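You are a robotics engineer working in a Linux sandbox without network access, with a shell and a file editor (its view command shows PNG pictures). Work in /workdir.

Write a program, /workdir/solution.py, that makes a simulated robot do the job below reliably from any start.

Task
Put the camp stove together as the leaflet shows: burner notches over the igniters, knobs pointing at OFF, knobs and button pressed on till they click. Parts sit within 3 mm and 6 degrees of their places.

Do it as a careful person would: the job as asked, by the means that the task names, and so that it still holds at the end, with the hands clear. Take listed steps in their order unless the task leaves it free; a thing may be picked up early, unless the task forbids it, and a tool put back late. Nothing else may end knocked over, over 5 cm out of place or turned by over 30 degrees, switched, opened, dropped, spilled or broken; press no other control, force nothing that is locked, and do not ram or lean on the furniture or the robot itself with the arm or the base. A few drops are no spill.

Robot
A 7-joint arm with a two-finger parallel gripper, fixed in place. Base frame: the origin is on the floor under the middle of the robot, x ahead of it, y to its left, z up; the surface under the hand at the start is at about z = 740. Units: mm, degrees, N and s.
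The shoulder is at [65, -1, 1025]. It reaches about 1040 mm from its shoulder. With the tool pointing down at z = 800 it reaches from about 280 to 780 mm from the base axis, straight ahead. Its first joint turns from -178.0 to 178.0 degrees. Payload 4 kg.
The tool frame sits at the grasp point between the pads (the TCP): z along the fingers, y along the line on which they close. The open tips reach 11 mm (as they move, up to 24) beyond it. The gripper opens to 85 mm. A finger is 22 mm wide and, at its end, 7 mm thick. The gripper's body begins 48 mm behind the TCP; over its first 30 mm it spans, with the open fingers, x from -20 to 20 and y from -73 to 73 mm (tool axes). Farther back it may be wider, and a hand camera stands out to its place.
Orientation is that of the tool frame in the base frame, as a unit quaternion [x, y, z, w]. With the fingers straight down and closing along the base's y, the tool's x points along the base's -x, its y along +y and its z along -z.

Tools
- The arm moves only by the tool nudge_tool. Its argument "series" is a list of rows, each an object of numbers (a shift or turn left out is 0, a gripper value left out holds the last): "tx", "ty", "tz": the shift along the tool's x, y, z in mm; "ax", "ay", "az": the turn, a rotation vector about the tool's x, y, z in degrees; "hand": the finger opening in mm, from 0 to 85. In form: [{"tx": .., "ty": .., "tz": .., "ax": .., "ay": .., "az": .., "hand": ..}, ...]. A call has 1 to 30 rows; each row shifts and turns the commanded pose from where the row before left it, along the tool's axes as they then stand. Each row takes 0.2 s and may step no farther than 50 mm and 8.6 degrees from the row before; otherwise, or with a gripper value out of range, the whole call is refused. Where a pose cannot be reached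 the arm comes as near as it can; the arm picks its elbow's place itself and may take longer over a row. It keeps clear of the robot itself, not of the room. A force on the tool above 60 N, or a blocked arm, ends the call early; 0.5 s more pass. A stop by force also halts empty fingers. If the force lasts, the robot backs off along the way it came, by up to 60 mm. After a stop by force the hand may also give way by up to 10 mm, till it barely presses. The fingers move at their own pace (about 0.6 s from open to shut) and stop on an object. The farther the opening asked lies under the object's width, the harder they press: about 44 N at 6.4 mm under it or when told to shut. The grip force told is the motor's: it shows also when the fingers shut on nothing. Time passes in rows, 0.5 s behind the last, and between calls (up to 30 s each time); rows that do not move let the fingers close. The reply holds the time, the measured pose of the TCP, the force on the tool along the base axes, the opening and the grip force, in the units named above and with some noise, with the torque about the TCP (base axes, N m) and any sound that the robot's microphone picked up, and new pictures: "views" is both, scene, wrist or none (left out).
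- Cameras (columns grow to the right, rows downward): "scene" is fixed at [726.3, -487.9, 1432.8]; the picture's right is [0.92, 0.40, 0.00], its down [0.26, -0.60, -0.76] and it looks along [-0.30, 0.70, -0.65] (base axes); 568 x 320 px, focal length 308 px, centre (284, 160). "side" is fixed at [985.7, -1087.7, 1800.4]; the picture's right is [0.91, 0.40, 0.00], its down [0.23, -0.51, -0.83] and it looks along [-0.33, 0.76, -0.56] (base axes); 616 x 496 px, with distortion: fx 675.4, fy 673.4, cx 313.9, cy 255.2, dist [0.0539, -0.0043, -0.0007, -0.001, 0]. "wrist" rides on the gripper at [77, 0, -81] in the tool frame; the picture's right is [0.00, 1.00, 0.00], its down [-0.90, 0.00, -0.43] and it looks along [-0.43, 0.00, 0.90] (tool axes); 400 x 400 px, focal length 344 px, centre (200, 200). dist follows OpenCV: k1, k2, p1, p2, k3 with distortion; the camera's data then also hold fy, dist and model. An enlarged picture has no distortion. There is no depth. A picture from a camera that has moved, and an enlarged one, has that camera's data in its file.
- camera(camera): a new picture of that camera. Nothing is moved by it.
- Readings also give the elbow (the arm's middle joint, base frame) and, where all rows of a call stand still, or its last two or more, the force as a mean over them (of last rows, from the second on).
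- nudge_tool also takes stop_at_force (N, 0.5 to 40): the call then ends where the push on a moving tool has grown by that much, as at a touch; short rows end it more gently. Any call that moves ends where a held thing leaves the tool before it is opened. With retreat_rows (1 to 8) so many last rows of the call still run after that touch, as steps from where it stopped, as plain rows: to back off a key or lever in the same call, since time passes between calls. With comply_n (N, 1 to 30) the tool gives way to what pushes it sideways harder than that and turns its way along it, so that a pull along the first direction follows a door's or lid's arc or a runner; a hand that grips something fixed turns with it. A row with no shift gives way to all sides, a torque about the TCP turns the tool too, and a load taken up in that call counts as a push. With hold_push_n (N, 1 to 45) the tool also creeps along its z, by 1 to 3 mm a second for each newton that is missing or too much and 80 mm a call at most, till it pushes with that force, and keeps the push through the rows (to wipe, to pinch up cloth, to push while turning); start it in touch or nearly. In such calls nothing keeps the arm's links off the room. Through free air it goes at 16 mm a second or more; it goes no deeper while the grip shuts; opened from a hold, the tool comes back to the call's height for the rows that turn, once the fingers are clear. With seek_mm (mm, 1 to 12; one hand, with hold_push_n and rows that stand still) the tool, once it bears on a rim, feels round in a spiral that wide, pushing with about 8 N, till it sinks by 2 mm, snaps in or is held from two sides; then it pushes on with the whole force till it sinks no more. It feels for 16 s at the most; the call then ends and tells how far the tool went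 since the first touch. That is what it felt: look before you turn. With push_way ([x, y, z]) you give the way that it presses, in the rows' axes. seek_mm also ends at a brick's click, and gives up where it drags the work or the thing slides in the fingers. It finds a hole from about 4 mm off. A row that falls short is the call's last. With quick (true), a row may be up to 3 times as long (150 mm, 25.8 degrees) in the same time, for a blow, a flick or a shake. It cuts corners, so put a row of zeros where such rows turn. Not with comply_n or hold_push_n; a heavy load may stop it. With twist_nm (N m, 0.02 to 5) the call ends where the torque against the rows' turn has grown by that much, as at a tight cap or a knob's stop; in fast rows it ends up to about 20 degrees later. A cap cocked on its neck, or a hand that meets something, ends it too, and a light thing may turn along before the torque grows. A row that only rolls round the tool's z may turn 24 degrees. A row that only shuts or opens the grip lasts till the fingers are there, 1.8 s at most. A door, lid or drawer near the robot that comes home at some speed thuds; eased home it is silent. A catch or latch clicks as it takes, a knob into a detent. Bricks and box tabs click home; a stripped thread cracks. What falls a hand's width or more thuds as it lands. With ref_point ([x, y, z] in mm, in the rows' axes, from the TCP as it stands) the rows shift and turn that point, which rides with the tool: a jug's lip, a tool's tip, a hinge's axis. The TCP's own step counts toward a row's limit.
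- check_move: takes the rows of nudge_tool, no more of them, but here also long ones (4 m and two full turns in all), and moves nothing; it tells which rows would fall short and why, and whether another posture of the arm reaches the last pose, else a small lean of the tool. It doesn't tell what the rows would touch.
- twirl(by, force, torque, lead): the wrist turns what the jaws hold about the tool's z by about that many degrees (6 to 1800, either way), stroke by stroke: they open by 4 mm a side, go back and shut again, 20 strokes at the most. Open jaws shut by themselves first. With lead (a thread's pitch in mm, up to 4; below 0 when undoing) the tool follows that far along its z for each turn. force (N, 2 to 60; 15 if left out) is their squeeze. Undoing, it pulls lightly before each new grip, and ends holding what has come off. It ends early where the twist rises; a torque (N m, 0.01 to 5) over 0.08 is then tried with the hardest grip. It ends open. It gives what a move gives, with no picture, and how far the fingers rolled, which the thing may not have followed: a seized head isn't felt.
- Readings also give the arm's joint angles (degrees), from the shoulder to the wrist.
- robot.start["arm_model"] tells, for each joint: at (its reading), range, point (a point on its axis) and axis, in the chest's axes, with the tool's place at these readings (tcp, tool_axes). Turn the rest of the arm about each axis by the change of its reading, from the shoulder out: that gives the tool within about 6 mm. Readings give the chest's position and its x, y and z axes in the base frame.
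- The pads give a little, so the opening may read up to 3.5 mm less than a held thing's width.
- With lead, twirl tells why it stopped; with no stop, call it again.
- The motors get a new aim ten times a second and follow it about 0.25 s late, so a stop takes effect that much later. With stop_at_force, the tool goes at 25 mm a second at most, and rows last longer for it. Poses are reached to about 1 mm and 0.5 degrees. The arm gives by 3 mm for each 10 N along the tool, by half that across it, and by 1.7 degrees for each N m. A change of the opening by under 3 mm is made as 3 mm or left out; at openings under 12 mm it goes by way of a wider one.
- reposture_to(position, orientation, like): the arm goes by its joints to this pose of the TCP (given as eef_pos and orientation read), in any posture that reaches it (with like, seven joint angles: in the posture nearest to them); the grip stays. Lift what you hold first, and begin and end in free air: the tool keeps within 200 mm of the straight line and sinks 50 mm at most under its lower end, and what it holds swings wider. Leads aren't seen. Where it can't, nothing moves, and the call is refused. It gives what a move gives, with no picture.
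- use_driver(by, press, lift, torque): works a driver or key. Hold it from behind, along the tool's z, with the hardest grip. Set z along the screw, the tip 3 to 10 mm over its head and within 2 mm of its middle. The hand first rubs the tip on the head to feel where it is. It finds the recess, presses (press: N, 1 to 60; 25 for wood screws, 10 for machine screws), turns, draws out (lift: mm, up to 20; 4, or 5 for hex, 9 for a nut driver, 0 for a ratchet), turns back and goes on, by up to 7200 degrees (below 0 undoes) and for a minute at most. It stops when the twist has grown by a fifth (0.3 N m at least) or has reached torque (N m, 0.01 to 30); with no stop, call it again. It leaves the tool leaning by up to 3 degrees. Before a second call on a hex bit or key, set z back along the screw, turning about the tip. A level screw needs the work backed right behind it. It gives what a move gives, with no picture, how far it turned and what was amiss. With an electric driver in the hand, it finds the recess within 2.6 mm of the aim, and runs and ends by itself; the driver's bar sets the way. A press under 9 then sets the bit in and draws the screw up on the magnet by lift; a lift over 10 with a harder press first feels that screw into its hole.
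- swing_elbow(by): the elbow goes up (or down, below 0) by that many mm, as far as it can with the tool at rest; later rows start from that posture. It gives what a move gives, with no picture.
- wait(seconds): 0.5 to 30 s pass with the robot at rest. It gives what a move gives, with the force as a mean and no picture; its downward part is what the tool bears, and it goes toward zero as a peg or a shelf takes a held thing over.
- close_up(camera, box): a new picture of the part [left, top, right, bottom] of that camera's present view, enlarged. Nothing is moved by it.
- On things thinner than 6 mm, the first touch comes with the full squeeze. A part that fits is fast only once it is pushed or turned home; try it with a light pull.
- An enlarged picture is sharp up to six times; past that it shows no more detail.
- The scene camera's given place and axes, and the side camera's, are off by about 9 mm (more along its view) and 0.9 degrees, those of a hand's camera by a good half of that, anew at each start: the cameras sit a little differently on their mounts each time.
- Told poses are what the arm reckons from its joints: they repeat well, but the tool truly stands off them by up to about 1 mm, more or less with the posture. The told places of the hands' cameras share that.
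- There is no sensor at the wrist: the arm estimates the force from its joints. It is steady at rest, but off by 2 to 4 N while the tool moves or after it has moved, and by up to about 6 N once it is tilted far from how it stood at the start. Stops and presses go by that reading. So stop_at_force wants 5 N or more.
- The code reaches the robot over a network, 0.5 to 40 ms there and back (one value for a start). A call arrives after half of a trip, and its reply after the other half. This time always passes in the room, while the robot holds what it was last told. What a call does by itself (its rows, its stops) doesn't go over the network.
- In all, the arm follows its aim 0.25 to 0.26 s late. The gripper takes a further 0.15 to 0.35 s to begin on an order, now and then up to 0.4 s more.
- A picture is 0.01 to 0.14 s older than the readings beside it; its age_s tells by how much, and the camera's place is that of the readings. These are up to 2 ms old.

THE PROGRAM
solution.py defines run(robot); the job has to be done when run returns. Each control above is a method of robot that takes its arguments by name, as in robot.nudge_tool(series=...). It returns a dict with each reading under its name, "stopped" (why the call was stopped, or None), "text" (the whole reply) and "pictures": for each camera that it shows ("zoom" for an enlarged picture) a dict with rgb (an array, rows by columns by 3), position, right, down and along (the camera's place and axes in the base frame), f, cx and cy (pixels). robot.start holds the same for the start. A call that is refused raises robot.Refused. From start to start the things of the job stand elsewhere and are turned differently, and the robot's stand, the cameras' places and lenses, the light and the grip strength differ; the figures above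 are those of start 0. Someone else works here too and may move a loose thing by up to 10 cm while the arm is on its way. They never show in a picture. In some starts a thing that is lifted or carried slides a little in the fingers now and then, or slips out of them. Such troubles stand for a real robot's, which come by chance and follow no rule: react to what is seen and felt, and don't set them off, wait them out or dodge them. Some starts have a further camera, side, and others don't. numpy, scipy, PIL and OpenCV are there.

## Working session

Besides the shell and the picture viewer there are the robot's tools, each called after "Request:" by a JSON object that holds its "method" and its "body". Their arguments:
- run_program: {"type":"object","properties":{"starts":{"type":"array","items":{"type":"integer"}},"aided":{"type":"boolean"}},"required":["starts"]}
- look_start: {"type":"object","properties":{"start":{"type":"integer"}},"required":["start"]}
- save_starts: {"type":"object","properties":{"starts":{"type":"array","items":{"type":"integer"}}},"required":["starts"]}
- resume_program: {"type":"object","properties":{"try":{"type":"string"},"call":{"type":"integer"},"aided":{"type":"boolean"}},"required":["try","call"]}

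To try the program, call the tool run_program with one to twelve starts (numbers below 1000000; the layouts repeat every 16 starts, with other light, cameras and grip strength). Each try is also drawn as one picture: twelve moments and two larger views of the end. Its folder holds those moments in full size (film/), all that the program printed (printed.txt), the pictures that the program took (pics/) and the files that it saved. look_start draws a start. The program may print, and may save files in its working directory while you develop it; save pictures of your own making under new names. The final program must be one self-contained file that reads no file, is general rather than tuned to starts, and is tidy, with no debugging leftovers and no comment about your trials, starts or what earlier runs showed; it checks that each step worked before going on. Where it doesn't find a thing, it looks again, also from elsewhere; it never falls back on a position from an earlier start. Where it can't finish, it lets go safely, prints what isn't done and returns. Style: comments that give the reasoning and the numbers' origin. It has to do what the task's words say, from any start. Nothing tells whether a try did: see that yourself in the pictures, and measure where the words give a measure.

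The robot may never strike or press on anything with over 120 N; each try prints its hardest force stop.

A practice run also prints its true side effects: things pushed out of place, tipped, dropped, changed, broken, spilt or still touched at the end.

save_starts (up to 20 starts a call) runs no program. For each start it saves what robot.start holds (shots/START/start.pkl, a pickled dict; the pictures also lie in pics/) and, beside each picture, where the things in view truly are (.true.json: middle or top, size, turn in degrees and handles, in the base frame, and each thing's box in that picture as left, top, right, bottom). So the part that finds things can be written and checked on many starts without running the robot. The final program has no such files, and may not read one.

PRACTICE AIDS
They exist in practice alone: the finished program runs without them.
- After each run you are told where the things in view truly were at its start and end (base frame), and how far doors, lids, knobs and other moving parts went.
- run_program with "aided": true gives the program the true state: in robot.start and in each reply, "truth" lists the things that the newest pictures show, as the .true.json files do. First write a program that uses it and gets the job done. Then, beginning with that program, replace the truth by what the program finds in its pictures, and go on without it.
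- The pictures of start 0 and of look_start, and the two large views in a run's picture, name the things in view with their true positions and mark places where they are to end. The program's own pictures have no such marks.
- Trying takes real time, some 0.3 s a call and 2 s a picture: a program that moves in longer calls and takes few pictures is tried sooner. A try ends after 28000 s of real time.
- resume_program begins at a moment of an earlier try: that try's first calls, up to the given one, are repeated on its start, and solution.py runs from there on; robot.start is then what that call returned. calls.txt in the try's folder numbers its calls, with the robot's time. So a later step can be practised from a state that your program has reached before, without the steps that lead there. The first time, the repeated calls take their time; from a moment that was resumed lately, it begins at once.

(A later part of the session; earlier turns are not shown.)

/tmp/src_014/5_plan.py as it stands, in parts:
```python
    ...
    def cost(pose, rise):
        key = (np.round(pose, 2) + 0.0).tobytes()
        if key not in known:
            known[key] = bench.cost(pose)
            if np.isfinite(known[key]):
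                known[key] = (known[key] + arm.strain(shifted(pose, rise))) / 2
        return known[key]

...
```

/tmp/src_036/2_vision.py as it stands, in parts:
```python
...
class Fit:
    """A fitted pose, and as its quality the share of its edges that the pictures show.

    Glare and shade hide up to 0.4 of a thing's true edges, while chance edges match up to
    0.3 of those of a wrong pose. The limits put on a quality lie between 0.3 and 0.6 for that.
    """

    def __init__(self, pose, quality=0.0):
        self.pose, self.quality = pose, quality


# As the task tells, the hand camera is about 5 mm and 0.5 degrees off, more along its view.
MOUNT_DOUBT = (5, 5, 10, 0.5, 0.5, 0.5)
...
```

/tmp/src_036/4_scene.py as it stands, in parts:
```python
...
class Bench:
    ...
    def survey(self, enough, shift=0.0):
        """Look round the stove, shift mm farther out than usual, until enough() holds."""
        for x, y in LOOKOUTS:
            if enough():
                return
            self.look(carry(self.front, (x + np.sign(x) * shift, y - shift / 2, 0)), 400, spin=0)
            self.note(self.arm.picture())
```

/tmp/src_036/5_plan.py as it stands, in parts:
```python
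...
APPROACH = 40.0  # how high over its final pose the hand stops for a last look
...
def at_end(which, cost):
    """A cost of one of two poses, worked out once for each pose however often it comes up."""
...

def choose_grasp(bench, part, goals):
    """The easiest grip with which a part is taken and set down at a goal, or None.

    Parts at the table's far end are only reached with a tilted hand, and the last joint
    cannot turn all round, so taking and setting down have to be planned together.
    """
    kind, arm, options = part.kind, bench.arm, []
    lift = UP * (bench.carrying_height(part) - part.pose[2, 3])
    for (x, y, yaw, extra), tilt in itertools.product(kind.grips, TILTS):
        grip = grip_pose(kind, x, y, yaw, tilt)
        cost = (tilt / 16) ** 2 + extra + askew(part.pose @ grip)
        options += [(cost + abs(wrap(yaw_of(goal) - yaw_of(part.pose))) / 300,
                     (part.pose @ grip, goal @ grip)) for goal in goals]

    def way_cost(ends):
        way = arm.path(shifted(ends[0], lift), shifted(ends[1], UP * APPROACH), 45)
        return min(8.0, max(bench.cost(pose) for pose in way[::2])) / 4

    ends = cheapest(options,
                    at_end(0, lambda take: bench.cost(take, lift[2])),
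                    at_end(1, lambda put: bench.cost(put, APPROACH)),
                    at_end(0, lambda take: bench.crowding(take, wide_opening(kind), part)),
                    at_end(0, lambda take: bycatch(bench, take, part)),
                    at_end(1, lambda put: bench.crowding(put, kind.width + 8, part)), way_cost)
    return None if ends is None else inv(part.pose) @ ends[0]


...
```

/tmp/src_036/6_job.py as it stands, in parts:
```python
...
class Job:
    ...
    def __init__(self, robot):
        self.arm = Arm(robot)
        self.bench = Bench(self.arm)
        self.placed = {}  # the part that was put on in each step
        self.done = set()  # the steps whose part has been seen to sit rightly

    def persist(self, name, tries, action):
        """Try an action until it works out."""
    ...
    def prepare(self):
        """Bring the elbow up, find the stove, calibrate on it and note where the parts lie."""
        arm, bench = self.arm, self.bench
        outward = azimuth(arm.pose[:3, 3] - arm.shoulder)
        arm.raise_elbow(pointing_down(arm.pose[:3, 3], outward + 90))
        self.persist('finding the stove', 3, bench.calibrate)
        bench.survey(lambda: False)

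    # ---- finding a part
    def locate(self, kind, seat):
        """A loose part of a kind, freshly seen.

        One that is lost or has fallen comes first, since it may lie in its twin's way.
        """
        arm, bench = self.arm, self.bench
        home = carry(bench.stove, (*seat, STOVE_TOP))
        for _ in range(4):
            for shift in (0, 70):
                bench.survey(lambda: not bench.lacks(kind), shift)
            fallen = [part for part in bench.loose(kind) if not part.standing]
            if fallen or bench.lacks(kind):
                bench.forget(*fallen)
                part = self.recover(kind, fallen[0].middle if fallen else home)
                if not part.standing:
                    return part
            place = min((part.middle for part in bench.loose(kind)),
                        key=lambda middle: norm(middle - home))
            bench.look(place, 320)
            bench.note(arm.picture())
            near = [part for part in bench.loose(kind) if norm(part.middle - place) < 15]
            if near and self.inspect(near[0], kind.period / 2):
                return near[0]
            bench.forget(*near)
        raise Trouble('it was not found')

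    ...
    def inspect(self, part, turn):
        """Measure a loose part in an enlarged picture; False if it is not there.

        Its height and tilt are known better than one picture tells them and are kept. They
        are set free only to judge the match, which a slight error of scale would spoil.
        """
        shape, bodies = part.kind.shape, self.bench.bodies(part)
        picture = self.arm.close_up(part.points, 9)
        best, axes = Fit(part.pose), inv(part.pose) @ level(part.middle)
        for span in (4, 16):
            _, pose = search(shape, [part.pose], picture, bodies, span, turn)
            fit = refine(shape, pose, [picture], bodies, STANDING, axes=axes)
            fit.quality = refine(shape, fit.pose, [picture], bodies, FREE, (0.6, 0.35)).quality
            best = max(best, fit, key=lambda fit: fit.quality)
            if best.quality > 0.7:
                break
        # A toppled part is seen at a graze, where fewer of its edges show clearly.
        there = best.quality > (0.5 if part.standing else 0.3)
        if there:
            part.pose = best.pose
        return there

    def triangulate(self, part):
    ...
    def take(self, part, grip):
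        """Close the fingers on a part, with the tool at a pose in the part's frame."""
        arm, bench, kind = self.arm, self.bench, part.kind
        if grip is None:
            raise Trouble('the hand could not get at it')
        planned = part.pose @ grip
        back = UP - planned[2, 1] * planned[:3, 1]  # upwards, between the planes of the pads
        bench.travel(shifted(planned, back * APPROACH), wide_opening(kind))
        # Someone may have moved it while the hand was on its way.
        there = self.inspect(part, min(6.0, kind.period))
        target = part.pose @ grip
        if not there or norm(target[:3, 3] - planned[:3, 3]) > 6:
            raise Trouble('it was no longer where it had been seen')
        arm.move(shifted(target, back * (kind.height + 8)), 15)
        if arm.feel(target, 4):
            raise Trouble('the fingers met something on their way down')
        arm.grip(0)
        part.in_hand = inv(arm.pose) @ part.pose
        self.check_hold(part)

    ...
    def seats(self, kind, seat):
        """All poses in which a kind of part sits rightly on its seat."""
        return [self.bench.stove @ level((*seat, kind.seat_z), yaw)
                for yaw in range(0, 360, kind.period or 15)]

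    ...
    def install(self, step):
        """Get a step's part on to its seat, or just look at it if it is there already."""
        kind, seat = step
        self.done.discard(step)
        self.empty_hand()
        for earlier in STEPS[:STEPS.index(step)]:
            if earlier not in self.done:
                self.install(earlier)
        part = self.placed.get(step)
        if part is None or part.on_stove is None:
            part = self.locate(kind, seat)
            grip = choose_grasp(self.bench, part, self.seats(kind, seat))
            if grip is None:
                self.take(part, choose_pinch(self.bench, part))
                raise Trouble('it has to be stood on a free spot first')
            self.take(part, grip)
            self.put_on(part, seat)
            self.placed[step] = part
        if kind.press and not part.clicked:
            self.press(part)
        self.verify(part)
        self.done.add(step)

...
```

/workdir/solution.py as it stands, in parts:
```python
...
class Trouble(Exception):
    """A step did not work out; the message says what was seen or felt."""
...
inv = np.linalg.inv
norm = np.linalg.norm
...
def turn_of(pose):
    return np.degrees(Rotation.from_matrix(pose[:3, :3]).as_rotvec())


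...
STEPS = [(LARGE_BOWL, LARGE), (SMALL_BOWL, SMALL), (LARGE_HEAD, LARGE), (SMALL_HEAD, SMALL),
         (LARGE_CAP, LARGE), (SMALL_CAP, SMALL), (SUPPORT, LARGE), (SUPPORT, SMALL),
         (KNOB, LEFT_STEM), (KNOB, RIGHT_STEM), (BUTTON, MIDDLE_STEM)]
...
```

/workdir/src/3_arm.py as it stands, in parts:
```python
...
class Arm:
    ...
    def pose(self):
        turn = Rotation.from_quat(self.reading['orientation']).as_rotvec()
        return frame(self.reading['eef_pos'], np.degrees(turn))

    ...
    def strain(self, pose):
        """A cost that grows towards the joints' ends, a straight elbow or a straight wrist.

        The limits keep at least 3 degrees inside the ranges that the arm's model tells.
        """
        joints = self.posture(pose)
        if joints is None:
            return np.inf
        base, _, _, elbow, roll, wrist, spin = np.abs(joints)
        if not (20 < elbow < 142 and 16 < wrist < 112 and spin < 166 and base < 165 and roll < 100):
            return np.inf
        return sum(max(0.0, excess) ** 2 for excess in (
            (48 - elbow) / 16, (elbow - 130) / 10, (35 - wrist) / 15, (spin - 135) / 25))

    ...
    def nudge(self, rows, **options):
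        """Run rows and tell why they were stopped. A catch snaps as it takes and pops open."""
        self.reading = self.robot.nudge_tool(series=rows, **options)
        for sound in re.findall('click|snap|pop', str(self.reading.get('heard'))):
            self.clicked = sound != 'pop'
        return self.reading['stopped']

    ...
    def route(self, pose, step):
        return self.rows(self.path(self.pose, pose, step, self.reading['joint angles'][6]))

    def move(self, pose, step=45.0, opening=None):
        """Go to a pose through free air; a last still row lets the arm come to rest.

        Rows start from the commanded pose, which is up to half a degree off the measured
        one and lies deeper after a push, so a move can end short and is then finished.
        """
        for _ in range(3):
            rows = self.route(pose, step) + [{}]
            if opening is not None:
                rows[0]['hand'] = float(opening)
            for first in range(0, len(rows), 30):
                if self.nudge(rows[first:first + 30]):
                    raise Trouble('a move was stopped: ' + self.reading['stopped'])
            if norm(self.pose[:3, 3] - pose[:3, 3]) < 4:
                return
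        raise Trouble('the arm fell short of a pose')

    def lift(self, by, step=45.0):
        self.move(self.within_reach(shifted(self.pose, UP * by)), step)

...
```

```bash
cd /workdir; python - <<'EOF'
import re
def sub(f, a, b):
    s = open(f).read(); assert s.count(a) == 1, (f, a, s.count(a)); open(f, 'w').write(s.replace(a, b))

sub('src/3_arm.py', '''        for _ in range(3):
            rows = self.route(pose, step) + [{}]
            if opening is not None:
                rows[0]['hand'] = float(opening)
            for first in range(0, len(rows), 30):
                if self.nudge(rows[first:first + 30]):
                    raise Trouble('a move was stopped: ' + self.reading['stopped'])
            if norm(self.pose[:3, 3] - pose[:3, 3]) < 4:
                return
''', '''        for _ in range(4):
            rows = self.route(pose, step) + [{}]
            if opening is not None:
                rows[0]['hand'] = float(opening)
            if not any(self.nudge(rows[first:first + 30]) for first in range(0, len(rows), 30)):
                if norm(self.pose[:3, 3] - pose[:3, 3]) < 4:
                    return
            elif "robot's body" in self.reading['stopped']:
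                # The arm halts short of the mast behind it; a lower elbow swings away from that.
                self.reading = self.robot.swing_elbow(by=-20)
            else:
                raise Trouble('a move was stopped: ' + self.reading['stopped'])
''')
sub('src/3_arm.py', "(35 - wrist) / 15, (spin - 135) / 25))", "(35 - wrist) / 15, (spin - 132) / 18))")

sub('src/6_job.py', '''        bench.survey(lambda: False)
''', '''        self.persist('looking round', 3, lambda: bench.survey(lambda: False))
''')
sub('src/6_job.py', "self.inspect(near[0], kind.period / 2):", "self.inspect(near[0], kind.period / 2) > 0.5:")
sub('src/6_job.py', '''        """Measure a loose part in an enlarged picture; False if it is not there.
''', '''        """Measure a loose part in an enlarged picture, and tell the quality of the match.
''')
sub('src/6_job.py', '''        # A toppled part is seen at a graze, where fewer of its edges show clearly.
        there = best.quality > (0.5 if part.standing else 0.3)
        if there:
            part.pose = best.pose
        return there
''', '''        if best.quality > CHANCE:
            part.pose = best.pose
        return best.quality
''')
sub('src/6_job.py', '''        # Someone may have moved it while the hand was on its way.
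        there = self.inspect(part, min(6.0, kind.period))
''', '''        # Someone may have moved it while the hand was on its way. From so near, edges are
        # seen at a graze and few show clearly, so any match that is better than chance will do.
        there = self.inspect(part, min(6.0, kind.period)) > CHANCE
''')
sub('src/2_vision.py', '''    Glare and shade hide up to 0.4 of a thing's true edges, while chance edges match up to
    0.3 of those of a wrong pose. The limits put on a quality lie between 0.3 and 0.6 for that.
    """

    def __init__(self, pose, quality=0.0):
        self.pose, self.quality = pose, quality

''', '''    Glare and shade hide up to half of a thing's true edges, while chance edges match up to
    0.3 of those of a wrong pose. The limits put on a quality lie between 0.3 and 0.6 for that.
    """

    def __init__(self, pose, quality=0.0):
        self.pose, self.quality = pose, quality

''')
sub('src/2_vision.py', '''# As the task tells, the hand camera is about''', '''CHANCE = 0.31  # a quality that no wrong pose reaches
# As the task tells, the hand camera is about''')

sub('src/5_plan.py', '''def choose_grasp(bench, part, goals):
    """The easiest grip with which a part is taken and set down at a goal, or None.

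    Parts at the table's far end are only reached with a tilted hand, and the last joint
    cannot turn all round, so taking and setting down have to be planned together.
    """
''', '''def staleness(pose, tried):
    """A cost for a tool pose like those tried in vain, where the same glare or snag may wait."""
    return sum(1.5 for old in tried if norm(pose[:3, 3] - old[:3, 3]) < 30
               and norm(turn_of(inv(old) @ pose)) < 25)


def choose_grasp(bench, part, goals, tried):
    """The easiest grip with which a part is taken and set down at a goal, or None.

    Parts at the table's far end are only reached with a tilted hand, and the last joint
    cannot turn all round, so taking and setting down have to be planned together. The two
    tool poses are added to the list tried.
    """
''')
sub('src/5_plan.py', '''                    at_end(0, lambda take: bench.cost(take, lift[2])),
                    at_end(1, lambda put: bench.cost(put, APPROACH)),
''', '''                    at_end(0, lambda take: bench.cost(take, lift[2]) + staleness(take, tried)),
                    at_end(1, lambda put: bench.cost(put, APPROACH) + staleness(put, tried)),
''')
sub('src/5_plan.py', '''    return None if ends is None else inv(part.pose) @ ends[0]
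''', '''    tried += ends or []
    return None if ends is None else inv(part.pose) @ ends[0]
''')
sub('src/6_job.py', '''        self.placed = {}  # the part that was put on in each step
''', '''        self.tried = {step: [] for step in STEPS}  # the tool poses that each step has used
        self.placed = {}  # the part that was put on in each step
''')
sub('src/6_job.py', "choose_grasp(self.bench, part, self.seats(kind, seat))", "choose_grasp(self.bench, part, self.seats(kind, seat), self.tried[step])")
EOF
awk 'length>100{print FILENAME": "FNR}' src/*.py; sh dev/mk.sh; python -c "import ast;ast.parse(open('solution.py').read())"; grep -n "inspect(" src/*.py
```

```text
src/6_job.py:72:            if near and self.inspect(near[0], kind.period / 2) > 0.5:
src/6_job.py:96:    def inspect(self, part, turn):
src/6_job.py:148:        there = self.inspect(part, min(6.0, kind.period)) > CHANCE
```

Request:
{"method": "run_program", "body": {"starts": [195,203,193,204,205,206,207,208,209,210,211,212]}}

```text
start 195: the program ran to its end; ended at 556 s after 378 calls; force stops 0; side effects: none; picture: runs/040_start195/film.png
truly, at the start (base frame, mm): camp stove middle [494.0, 423.0, 782.0], turned -45.0 degrees; large drip bowl middle [55.0, 620.0, 753.0], turned 8.0 degrees; large burner head middle [195.0, 401.0, 750.0], turned -29.0 degrees; large flame cap middle [167.0, 518.0, 746.0], turned -57.0 degrees; pan support middle [321.0, 724.0, 761.0], turned 152.0 degrees; small drip bowl middle [626.0, 16.0, 753.0], turned 52.0 degrees; small burner head middle [523.0, 84.0, 750.0], turned 115.0 degrees; small flame cap middle [286.0, 353.0, 746.0], turned 167.0 degrees; pan support middle [781.0, 237.0, 761.0], turned -33.0 degrees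; stove knob middle [254.0, 548.0, 754.0], turned -56.0 degrees; stove knob middle [632.0, 177.0, 754.0], turned -87.0 degrees; igniter button middle [823.0, -12.0, 749.0], turned 117.0 degrees
truly, at the end (base frame, mm): camp stove middle [494.0, 423.0, 782.0], turned -45.0 degrees; large drip bowl middle [440.0, 515.0, 807.0], turned 8.0 degrees; large burner head middle [440.0, 515.0, 820.0], turned -46.0 degrees; large flame cap middle [441.0, 516.0, 830.0], turned -56.0 degrees; pan support middle [441.0, 515.0, 831.0], turned 135.0 degrees; small drip bowl middle [585.0, 369.0, 807.0], turned 50.0 degrees; small burner head middle [586.0, 369.0, 820.0], turned -45.0 degrees; small flame cap middle [586.0, 369.0, 830.0], turned 167.0 degrees; pan support middle [585.0, 369.0, 831.0], turned -45.0 degrees; stove knob middle [346.0, 421.0, 827.0], turned -44.0 degrees; stove knob middle [491.0, 275.0, 827.0], turned -44.0 degrees; igniter button middle [419.0, 348.0, 822.0], turned 118.0 degrees
knob, try 1: a move was stopped: stopped in row 5: the held thing left the tool; the commanded pose is now the measured one
The stove is put together.

start 203: the program ran to its end; ended at 549 s after 359 calls; force stops 0; side effects: none; picture: runs/040_start203/film.png
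truly, at the start (base frame, mm): camp stove middle [471.0, 556.0, 782.0], turned -43.0 degrees; large drip bowl middle [-28.0, 724.0, 753.0], turned 8.0 degrees; large burner head middle [238.0, 490.0, 750.0], turned 68.0 degrees; large flame cap middle [145.0, 578.0, 746.0], turned -64.0 degrees; pan support middle [245.0, 856.0, 761.0], turned 62.0 degrees; small drip bowl middle [608.0, 81.0, 753.0], turned -46.0 degrees; small burner head middle [284.0, 363.0, 750.0], turned -44.0 degrees; small flame cap middle [435.0, 248.0, 746.0], turned 58.0 degrees; pan support middle [752.0, 294.0, 761.0], turned -30.0 degrees; stove knob middle [207.0, 677.0, 754.0], turned 15.0 degrees; stove knob middle [495.0, 218.0, 754.0], turned -146.0 degrees; igniter button middle [736.0, 107.0, 749.0], turned -112.0 degrees
truly, at the end (base frame, mm): camp stove middle [471.0, 556.0, 782.0], turned -43.0 degrees; large drip bowl middle [414.0, 647.0, 807.0], turned 9.0 degrees; large burner head middle [414.0, 646.0, 820.0], turned -43.0 degrees; large flame cap middle [414.0, 647.0, 830.0], turned -63.0 degrees; pan support middle [413.0, 647.0, 831.0], turned 47.0 degrees; small drip bowl middle [565.0, 504.0, 807.0], turned -42.0 degrees; small burner head middle [565.0, 506.0, 820.0], turned -44.0 degrees; small flame cap middle [565.0, 505.0, 830.0], turned -1.0 degrees; pan support middle [563.0, 505.0, 831.0], turned -43.0 degrees; stove knob middle [323.0, 549.0, 827.0], turned -43.0 degrees; stove knob middle [473.0, 408.0, 827.0], turned -42.0 degrees; igniter button middle [398.0, 479.0, 822.0], turned -110.0 degrees
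small drip bowl, try 1: it was no longer where it had been seen
The stove is put together.

start 193: the program ran to its end; ended at 516 s after 354 calls; force stops 0; side effects: none; picture: runs/040_start193/film.png
truly, at the start (base frame, mm): camp stove middle [410.0, 497.0, 782.0], turned -47.0 degrees; large drip bowl middle [-117.0, 651.0, 753.0], turned -137.0 degrees; large burner head middle [166.0, 426.0, 750.0], turned -163.0 degrees; large flame cap middle [45.0, 500.0, 746.0], turned 110.0 degrees; pan support middle [147.0, 761.0, 761.0], turned -57.0 degrees; small drip bowl middle [508.0, 54.0, 753.0], turned -86.0 degrees; small burner head middle [737.0, 66.0, 750.0], turned -19.0 degrees; small flame cap middle [410.0, 224.0, 746.0], turned 147.0 degrees; pan support middle [704.0, 271.0, 761.0], turned -35.0 degrees; stove knob middle [37.0, 644.0, 754.0], turned 68.0 degrees; stove knob middle [521.0, 213.0, 754.0], turned 148.0 degrees; igniter button middle [614.0, -30.0, 749.0], turned -1.0 degrees
truly, at the end (base frame, mm): camp stove middle [410.0, 497.0, 782.0], turned -47.0 degrees; large drip bowl middle [359.0, 591.0, 807.0], turned -140.0 degrees; large burner head middle [358.0, 591.0, 820.0], turned -47.0 degrees; large flame cap middle [359.0, 590.0, 830.0], turned 108.0 degrees; pan support middle [359.0, 592.0, 831.0], turned -47.0 degrees; small drip bowl middle [500.0, 440.0, 807.0], turned -87.0 degrees; small burner head middle [500.0, 441.0, 820.0], turned -47.0 degrees; small flame cap middle [500.0, 440.0, 830.0], turned 146.0 degrees; pan support middle [500.0, 440.0, 831.0], turned -47.0 degrees; stove knob middle [261.0, 500.0, 827.0], turned -46.0 degrees; stove knob middle [402.0, 349.0, 827.0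], turned -49.0 degrees; igniter button middle [332.0, 425.0, 822.0], turned -4.0 degrees
The stove is put together.

start 204: the program ran to its end; ended at 529 s after 360 calls; force stops 0; side effects: none; picture: runs/040_start204/film.png
truly, at the start (base frame, mm): camp stove middle [444.0, 487.0, 782.0], turned -44.0 degrees; large drip bowl middle [-25.0, 706.0, 753.0], turned -108.0 degrees; large burner head middle [156.0, 580.0, 750.0], turned -38.0 degrees; large flame cap middle [299.0, 311.0, 746.0], turned 85.0 degrees; pan support middle [229.0, 794.0, 761.0], turned 150.0 degrees; small drip bowl middle [582.0, 102.0, 753.0], turned 134.0 degrees; small burner head middle [446.0, 183.0, 750.0], turned -101.0 degrees; small flame cap middle [543.0, 214.0, 746.0], turned 112.0 degrees; pan support middle [744.0, 289.0, 761.0], turned 143.0 degrees; stove knob middle [87.0, 632.0, 754.0], turned -12.0 degrees; stove knob middle [684.0, 145.0, 754.0], turned 147.0 degrees; igniter button middle [726.0, 113.0, 749.0], turned -59.0 degrees
truly, at the end (base frame, mm): camp stove middle [444.0, 487.0, 782.0], turned -44.0 degrees; large drip bowl middle [388.0, 578.0, 807.0], turned -106.0 degrees; large burner head middle [389.0, 578.0, 820.0], turned -44.0 degrees; large flame cap middle [389.0, 578.0, 830.0], turned 56.0 degrees; pan support middle [388.0, 578.0, 831.0], turned 136.0 degrees; small drip bowl middle [538.0, 435.0, 807.0], turned 136.0 degrees; small burner head middle [538.0, 436.0, 820.0], turned -44.0 degrees; small flame cap middle [538.0, 436.0, 830.0], turned 114.0 degrees; pan support middle [538.0, 436.0, 831.0], turned 136.0 degrees; stove knob middle [296.0, 482.0, 827.0], turned -44.0 degrees; stove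 knob middle [445.0, 339.0, 827.0], turned -43.0 degrees; igniter button middle [371.0, 410.0, 822.0], turned -57.0 degrees
The stove is put together.

start 205: the program ran to its end; ended at 536 s after 365 calls; force stops 0; side effects: none; picture: runs/040_start205/film.png
truly, at the start (base frame, mm): camp stove middle [458.0, 529.0, 782.0], turned -45.0 degrees; large drip bowl middle [-13.0, 713.0, 753.0], turned -154.0 degrees; large burner head middle [151.0, 530.0, 750.0], turned -152.0 degrees; large flame cap middle [292.0, 421.0, 746.0], turned 45.0 degrees; pan support middle [272.0, 817.0, 761.0], turned -57.0 degrees; small drip bowl middle [686.0, 48.0, 753.0], turned -76.0 degrees; small burner head middle [574.0, 288.0, 750.0], turned -121.0 degrees; small flame cap middle [398.0, 271.0, 746.0], turned 115.0 degrees; pan support middle [747.0, 347.0, 761.0], turned -35.0 degrees; stove knob middle [171.0, 698.0, 754.0], turned 3.0 degrees; stove knob middle [641.0, 243.0, 754.0], turned 6.0 degrees; igniter button middle [853.0, 153.0, 749.0], turned -105.0 degrees
truly, at the end (base frame, mm): camp stove middle [458.0, 529.0, 782.0], turned -45.0 degrees; large drip bowl middle [404.0, 622.0, 807.0], turned -155.0 degrees; large burner head middle [405.0, 621.0, 820.0], turned -45.0 degrees; large flame cap middle [405.0, 622.0, 830.0], turned 60.0 degrees; pan support middle [405.0, 622.0, 831.0], turned -45.0 degrees; small drip bowl middle [550.0, 474.0, 807.0], turned -76.0 degrees; small burner head middle [551.0, 475.0, 820.0], turned -45.0 degrees; small flame cap middle [551.0, 475.0, 830.0], turned 100.0 degrees; pan support middle [550.0, 475.0, 831.0], turned -45.0 degrees; stove knob middle [310.0, 527.0, 827.0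], turned -45.0 degrees; stove knob middle [456.0, 381.0, 827.0], turned -46.0 degrees; igniter button middle [383.0, 454.0, 822.0], turned -106.0 degrees
small burner head, try 1: it was no longer where it had been seen
The stove is put together.

start 206: the program ran to its end; ended at 509 s after 354 calls; force stops 0; side effects: none; picture: runs/040_start206/film.png
truly, at the start (base frame, mm): camp stove middle [422.0, 410.0, 782.0], turned -39.0 degrees; large drip bowl middle [-45.0, 635.0, 753.0], turned -97.0 degrees; large burner head middle [106.0, 510.0, 750.0], turned -75.0 degrees; large flame cap middle [149.0, 361.0, 746.0], turned -93.0 degrees; pan support middle [216.0, 743.0, 761.0], turned -65.0 degrees; small drip bowl middle [555.0, -36.0, 753.0], turned 130.0 degrees; small burner head middle [379.0, 163.0, 750.0], turned -54.0 degrees; small flame cap middle [280.0, 244.0, 746.0], turned -75.0 degrees; pan support middle [750.0, 213.0, 761.0], turned 23.0 degrees; stove knob middle [167.0, 568.0, 754.0], turned 31.0 degrees; stove knob middle [608.0, 112.0, 754.0], turned -105.0 degrees; igniter button middle [717.0, -55.0, 749.0], turned -1.0 degrees
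truly, at the end (base frame, mm): camp stove middle [422.0, 410.0, 782.0], turned -39.0 degrees; large drip bowl middle [358.0, 497.0, 807.0], turned -106.0 degrees; large burner head middle [359.0, 497.0, 820.0], turned -39.0 degrees; large flame cap middle [359.0, 497.0, 830.0], turned -87.0 degrees; pan support middle [359.0, 497.0, 831.0], turned -39.0 degrees; small drip bowl middle [518.0, 366.0, 807.0], turned 134.0 degrees; small burner head middle [519.0, 366.0, 820.0], turned -38.0 degrees; small flame cap middle [519.0, 366.0, 830.0], turned -69.0 degrees; pan support middle [518.0, 367.0, 831.0], turned 51.0 degrees; stove knob middle [274.0, 393.0, 827.0], turned -39.0 degrees; stove knob middle [434.0, 263.0, 827.0], turned -39.0 degrees; igniter button middle [354.0, 328.0, 822.0], turned 5.0 degrees
The stove is put together.

start 207: the program ran to its end; ended at 513 s after 360 calls; force stops 0; side effects: none; picture: runs/040_start207/film.png
truly, at the start (base frame, mm): camp stove middle [592.0, 446.0, 782.0], turned -49.0 degrees; large drip bowl middle [125.0, 664.0, 753.0], turned -138.0 degrees; large burner head middle [399.0, 316.0, 750.0], turned 145.0 degrees; large flame cap middle [270.0, 442.0, 746.0], turned -55.0 degrees; pan support middle [350.0, 748.0, 761.0], turned 143.0 degrees; small drip bowl middle [716.0, -12.0, 753.0], turned -10.0 degrees; small burner head middle [449.0, 250.0, 750.0], turned -18.0 degrees; small flame cap middle [676.0, 137.0, 746.0], turned -20.0 degrees; pan support middle [907.0, 162.0, 761.0], turned 45.0 degrees; stove knob middle [302.0, 575.0, 754.0], turned -146.0 degrees; stove knob middle [740.0, 183.0, 754.0], turned -93.0 degrees; igniter button middle [813.0, 91.0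, 749.0], turned -65.0 degrees
truly, at the end (base frame, mm): camp stove middle [592.0, 447.0, 782.0], turned -49.0 degrees; large drip bowl middle [544.0, 541.0, 807.0], turned -143.0 degrees; large burner head middle [544.0, 542.0, 820.0], turned -49.0 degrees; large flame cap middle [545.0, 542.0, 830.0], turned -44.0 degrees; pan support middle [545.0, 541.0, 831.0], turned 131.0 degrees; small drip bowl middle [680.0, 386.0, 807.0], turned -15.0 degrees; small burner head middle [681.0, 387.0, 820.0], turned -49.0 degrees; small flame cap middle [681.0, 386.0, 830.0], turned -25.0 degrees; pan support middle [680.0, 386.0, 831.0], turned 41.0 degrees; stove knob middle [444.0, 454.0, 827.0], turned -49.0 degrees; stove knob middle [580.0, 299.0, 827.0], turned -49.0 degrees; igniter button middle [512.0, 376.0, 822.0], turned -66.0 degrees
The stove is put together.

start 208: the program ran to its end; ended at 617 s after 383 calls; force stops 0; side effects: none; picture: runs/040_start208/film.png
truly, at the start (base frame, mm): camp stove middle [468.0, 401.0, 782.0], turned -43.0 degrees; large drip bowl middle [-22.0, 587.0, 753.0], turned -127.0 degrees; large burner head middle [122.0, 431.0, 750.0], turned 39.0 degrees; large flame cap middle [181.0, 358.0, 746.0], turned -8.0 degrees; pan support middle [276.0, 686.0, 761.0], turned 38.0 degrees; small drip bowl middle [629.0, -50.0, 753.0], turned -90.0 degrees; small burner head middle [343.0, 195.0, 750.0], turned -105.0 degrees; small flame cap middle [461.0, 94.0, 746.0], turned -56.0 degrees; pan support middle [746.0, 202.0, 761.0], turned -33.0 degrees; stove knob middle [193.0, 547.0, 754.0], turned -177.0 degrees; stove knob middle [596.0, 88.0, 754.0], turned -132.0 degrees; igniter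 button middle [831.0, 45.0, 749.0], turned 158.0 degrees
truly, at the end (base frame, mm): camp stove middle [468.0, 401.0, 782.0], turned -43.0 degrees; large drip bowl middle [412.0, 492.0, 807.0], turned -123.0 degrees; large burner head middle [412.0, 492.0, 820.0], turned -43.0 degrees; large flame cap middle [412.0, 492.0, 830.0], turned -6.0 degrees; pan support middle [412.0, 492.0, 831.0], turned 46.0 degrees; small drip bowl middle [562.0, 350.0, 807.0], turned -88.0 degrees; small burner head middle [562.0, 349.0, 820.0], turned -43.0 degrees; small flame cap middle [561.0, 350.0, 830.0], turned -55.0 degrees; pan support middle [561.0, 350.0, 831.0], turned -43.0 degrees; stove knob middle [320.0, 395.0, 827.0], turned -44.0 degrees; stove knob middle [470.0, 253.0, 827.0], turned -43.0 degrees; igniter button middle [395.0, 324.0, 822.0], turned 154.0 degrees
large drip bowl, try 1: a move was stopped: stopped in row 6: the held thing left the tool; the commanded pose is now the measured one
The stove is put together.

start 209: the program ran to its end; ended at 529 s after 353 calls; force stops 0; side effects: none; picture: runs/040_start209/film.png
truly, at the start (base frame, mm): camp stove middle [410.0, 497.0, 782.0], turned -47.0 degrees; large drip bowl middle [-117.0, 651.0, 753.0], turned -137.0 degrees; large burner head middle [166.0, 426.0, 750.0], turned -163.0 degrees; large flame cap middle [45.0, 500.0, 746.0], turned 110.0 degrees; pan support middle [147.0, 761.0, 761.0], turned -57.0 degrees; small drip bowl middle [508.0, 54.0, 753.0], turned -86.0 degrees; small burner head middle [737.0, 66.0, 750.0], turned -19.0 degrees; small flame cap middle [410.0, 224.0, 746.0], turned 147.0 degrees; pan support middle [704.0, 271.0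, 761.0], turned -35.0 degrees; stove knob middle [37.0, 644.0, 754.0], turned 68.0 degrees; stove knob middle [521.0, 213.0, 754.0], turned 148.0 degrees; igniter button middle [614.0, -30.0, 749.0], turned -1.0 degrees
truly, at the end (base frame, mm): camp stove middle [410.0, 497.0, 782.0], turned -47.0 degrees; large drip bowl middle [359.0, 590.0, 807.0], turned -137.0 degrees; large burner head middle [359.0, 591.0, 820.0], turned -48.0 degrees; large flame cap middle [358.0, 590.0, 830.0], turned 108.0 degrees; pan support middle [359.0, 591.0, 831.0], turned -47.0 degrees; small drip bowl middle [498.0, 441.0, 807.0], turned -86.0 degrees; small burner head middle [499.0, 440.0, 820.0], turned -47.0 degrees; small flame cap middle [500.0, 440.0, 830.0], turned 145.0 degrees; pan support middle [500.0, 440.0, 831.0], turned -47.0 degrees; stove knob middle [261.0, 500.0, 827.0], turned -45.0 degrees; stove knob middle [402.0, 349.0, 827.0], turned -48.0 degrees; igniter button middle [332.0, 425.0, 822.0], turned -4.0 degrees
large drip bowl, try 1: it was no longer where it had been seen
The stove is put together.

start 210: the program ran to its end; ended at 531 s after 351 calls; force stops 0; side effects: none; picture: runs/040_start210/film.png
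truly, at the start (base frame, mm): camp stove middle [435.0, 445.0, 782.0], turned -50.0 degrees; large drip bowl middle [-51.0, 625.0, 753.0], turned 152.0 degrees; large burner head middle [91.0, 451.0, 750.0], turned 36.0 degrees; large flame cap middle [185.0, 577.0, 746.0], turned -42.0 degrees; pan support middle [164.0, 777.0, 761.0], turned 49.0 degrees; small drip bowl middle [597.0, -17.0, 753.0], turned -49.0 degrees; small burner head middle [433.0, 146.0, 750.0], turned -17.0 degrees; small flame cap middle [320.0, 228.0, 746.0], turned 180.0 degrees; pan support middle [754.0, 206.0, 761.0], turned 21.0 degrees; stove knob middle [93.0, 556.0, 754.0], turned -13.0 degrees; stove knob middle [679.0, 44.0, 754.0], turned -44.0 degrees; igniter button middle [720.0, -29.0, 749.0], turned 48.0 degrees
truly, at the end (base frame, mm): camp stove middle [435.0, 445.0, 782.0], turned -50.0 degrees; large drip bowl middle [389.0, 541.0, 807.0], turned 146.0 degrees; large burner head middle [389.0, 542.0, 820.0], turned -50.0 degrees; large flame cap middle [390.0, 542.0, 830.0], turned -46.0 degrees; pan support middle [389.0, 542.0, 831.0], turned 40.0 degrees; small drip bowl middle [522.0, 383.0, 807.0], turned -56.0 degrees; small burner head middle [522.0, 384.0, 820.0], turned -50.0 degrees; small flame cap middle [522.0, 384.0, 830.0], turned 174.0 degrees; pan support middle [521.0, 383.0, 831.0], turned 40.0 degrees; stove knob middle [287.0, 456.0, 827.0], turned -50.0 degrees; stove knob middle [419.0, 298.0, 827.0], turned -51.0 degrees; igniter button middle [353.0, 377.0, 822.0], turned 43.0 degrees
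The stove is put together.

start 211: the program ran to its end; ended at 1959 s after 1015 calls; force stops 0; side effects: cs button on the floor; picture: runs/040_start211/film.png
truly, at the start (base frame, mm): camp stove middle [494.0, 423.0, 782.0], turned -45.0 degrees; large drip bowl middle [55.0, 620.0, 753.0], turned 8.0 degrees; large burner head middle [195.0, 401.0, 750.0], turned -29.0 degrees; large flame cap middle [167.0, 518.0, 746.0], turned -57.0 degrees; pan support middle [321.0, 724.0, 761.0], turned 152.0 degrees; small drip bowl middle [626.0, 16.0, 753.0], turned 52.0 degrees; small burner head middle [523.0, 84.0, 750.0], turned 115.0 degrees; small flame cap middle [286.0, 353.0, 746.0], turned 167.0 degrees; pan support middle [781.0, 237.0, 761.0], turned -33.0 degrees; stove knob middle [632.0, 177.0, 754.0], turned -87.0 degrees; igniter button middle [823.0, -12.0, 749.0], turned 117.0 degrees
truly, at the end (base frame, mm): camp stove middle [494.0, 423.0, 782.0], turned -45.0 degrees; large drip bowl middle [440.0, 515.0, 807.0], turned 8.0 degrees; large burner head middle [440.0, 516.0, 820.0], turned -45.0 degrees; large flame cap middle [439.0, 515.0, 830.0], turned -56.0 degrees; pan support middle [440.0, 515.0, 831.0], turned 135.0 degrees; small drip bowl middle [586.0, 368.0, 807.0], turned 51.0 degrees; small burner head middle [585.0, 370.0, 820.0], turned -45.0 degrees; small flame cap middle [586.0, 369.0, 830.0], turned 167.0 degrees; pan support middle [585.0, 370.0, 831.0], turned -45.0 degrees; stove knob middle [346.0, 421.0, 827.0], turned -45.0 degrees; stove knob middle [491.0, 275.0, 827.0], turned -44.0 degrees; igniter button middle [728.0, -356.0, 10.0], turned 35.0 degrees
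knob, try 1: a move was stopped: stopped in row 5: the held thing left the tool; the commanded pose is now the measured one
igniter button, try 1: a move was stopped: stopped in row 6: the held thing left the tool; the commanded pose is now the measured one
igniter button, try 2: it was not found on the table or the stove
igniter button, try 3: it was not found on the table or the stove
igniter button, try 4: it was not found on the table or the stove
igniter button, try 5: it was not found on the table or the stove
igniter button, try 6: it was not found on the table or the stove
igniter button, try 7: it was not found on the table or the stove
igniter button, try 8: it was not found on the table or the stove
igniter button, try 9: it was not found on the table or the stove
igniter button, try 10: it was not found on the table or the stove
igniter button, try 11: it was not found on the table or the stove
igniter button, try 12: it was not found on the table or the stove
Given up: igniter button, after 12 tries.
Not put on: igniter button.

start 212: the program ran to its end; ended at 712 s after 439 calls; force stops 0; side effects: none; picture: runs/040_start212/film.png
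truly, at the start (base frame, mm): camp stove middle [600.0, 427.0, 782.0], turned -39.0 degrees; large drip bowl middle [93.0, 614.0, 753.0], turned 134.0 degrees; large burner head middle [291.0, 366.0, 750.0], turned 136.0 degrees; large flame cap middle [266.0, 581.0, 746.0], turned 74.0 degrees; pan support middle [340.0, 737.0, 761.0], turned -48.0 degrees; small drip bowl middle [682.0, 0.0, 753.0], turned 133.0 degrees; small burner head middle [537.0, 91.0, 750.0], turned 23.0 degrees; small flame cap middle [444.0, 237.0, 746.0], turned 116.0 degrees; pan support middle [881.0, 202.0, 761.0], turned 136.0 degrees; stove knob middle [195.0, 690.0, 754.0], turned 108.0 degrees; stove knob middle [753.0, 99.0, 754.0], turned -86.0 degrees; igniter button middle [808.0, -52.0, 749.0], turned -59.0 degrees
truly, at the end (base frame, mm): camp stove middle [600.0, 427.0, 782.0], turned -39.0 degrees; large drip bowl middle [535.0, 512.0, 807.0], turned 139.0 degrees; large burner head middle [537.0, 512.0, 820.0], turned -39.0 degrees; large flame cap middle [536.0, 512.0, 830.0], turned 81.0 degrees; pan support middle [536.0, 512.0, 831.0], turned -39.0 degrees; small drip bowl middle [697.0, 383.0, 807.0], turned 140.0 degrees; small burner head middle [698.0, 384.0, 820.0], turned -39.0 degrees; small flame cap middle [697.0, 383.0, 830.0], turned 167.0 degrees; pan support middle [698.0, 383.0, 831.0], turned 141.0 degrees; stove knob middle [453.0, 408.0, 827.0], turned -39.0 degrees; stove knob middle [614.0, 280.0, 827.0], turned -38.0 degrees; igniter button middle [534.0, 344.0, 822.0], turned -52.0 degrees
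large burner head, try 1: a move was stopped: stopped in row 6: the held thing left the tool; the commanded pose is now the measured one
small burner head, try 1: it was no longer where it had been seen
pan support, try 1: a move was stopped: stopped in row 6: the held thing left the tool; the commanded pose is now the measured one
knob, try 1: a move was stopped: stopped in row 5: the held thing left the tool; the commanded pose is now the measured one
The stove is put together.
```

```bash
cd /workdir; grep -n "igniter" runs/040_start211/log.txt | head -3; awk '/===== igniter/{f=1} f{print; n++} n>22{exit}' runs/040_start211/log.txt | cut -c1-260; grep -h "held thing left" runs/0[34]*/printed.txt | sed 's/, try.*row/ row/; s/:.*//' | sort | uniq -c | sort -k1nr | head -40
```

```text
310:  locate t=494.7 ===== igniter button [822.65 -11.92 740.  ] [ 0. -0. -0.]
  locate t=494.7 ===== igniter button [822.65 -11.92 740.  ] [ 0. -0. -0.]
      fit 89 inspect q=0.97 n=274 (0.97 0.97) spread=
  inspect t=503.6 0.9671532846715328 [822.45 -11.9  740.  ] [ 0.   -0.   -0.01]
      nudge t=506.7 {'stop_at_force': 8} pos=[818.8, -10.7, 769.0] F=[0.5, 1.2, -1.6] w=33.6 gf=0.1 stopped=None [] 
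      nudge t=508.2 {} pos=[818.8, -10.7, 768.9] F=[0.6, 1.2, -1.7] w=19.7 gf=34.0 stopped=None [] 
  take t=508.2 tilt -16 q=[2.9, 68.3, 0.9, 42.9, 9.5, 55.3, 142.8]
      nudge t=512.2 {} pos=[677.6, 119.4, 900.6] F=[-0.2, 1.2, -1.4] w=0.0 gf=27.9 stopped=stopped in row 6: the held thing left the tool; the commanded pose is now the measured one [('heard', 'thud'), ('stopped in row 6', 'the held thing left the tool; the co
        move carry_over 501 miss [-290.54  -67.66   83.2 ] [-0.03 -0.18 -0.03]
  !! carry_over t=512.2: a move was stopped: stopped in row 6: the held thing left the tool; the commanded pose is now the measured one
  !! put_on t=512.2: a move was stopped: stopped in row 6: the held thing left the tool; the commanded pose is now the measured one
      nudge t=514.9 {} pos=[677.5, 119.1, 900.5] F=[0.5, 0.5, -2.1] w=28.1 gf=0.1 stopped=None [('heard', 'thud, thud')] 
  release t=516.4 
  empty_hand t=516.4 
      strays []
      strays []
      strays []
      strays []
      strays []
      strays [[551. 749. 775.]
 [539. 761. 775.]]
      strays []
      strays []
      strays [[  2. 430. 775.]]
      4 knob row 4
      4 knob row 5
      2 large burner head row 6
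      2 large flame cap row 5
      1 igniter button row 30
      1 igniter button row 6
      1 igniter button row 7
      1 igniter button row 8
      1 knob row 3
      1 knob row 7
      1 knob row 8
      1 large burner head row 10
      1 large burner head row 5
      1 large burner head row 7
      1 large drip bowl row 5
      1 large drip bowl row 6
      1 large drip bowl row 8
      1 pan support row 6
      1 small burner head row 4
      1 small burner head row 5
      1 small burner head row 7
      1 small drip bowl row 5
      1 small drip bowl row 7
      1 small flame cap row 9
```

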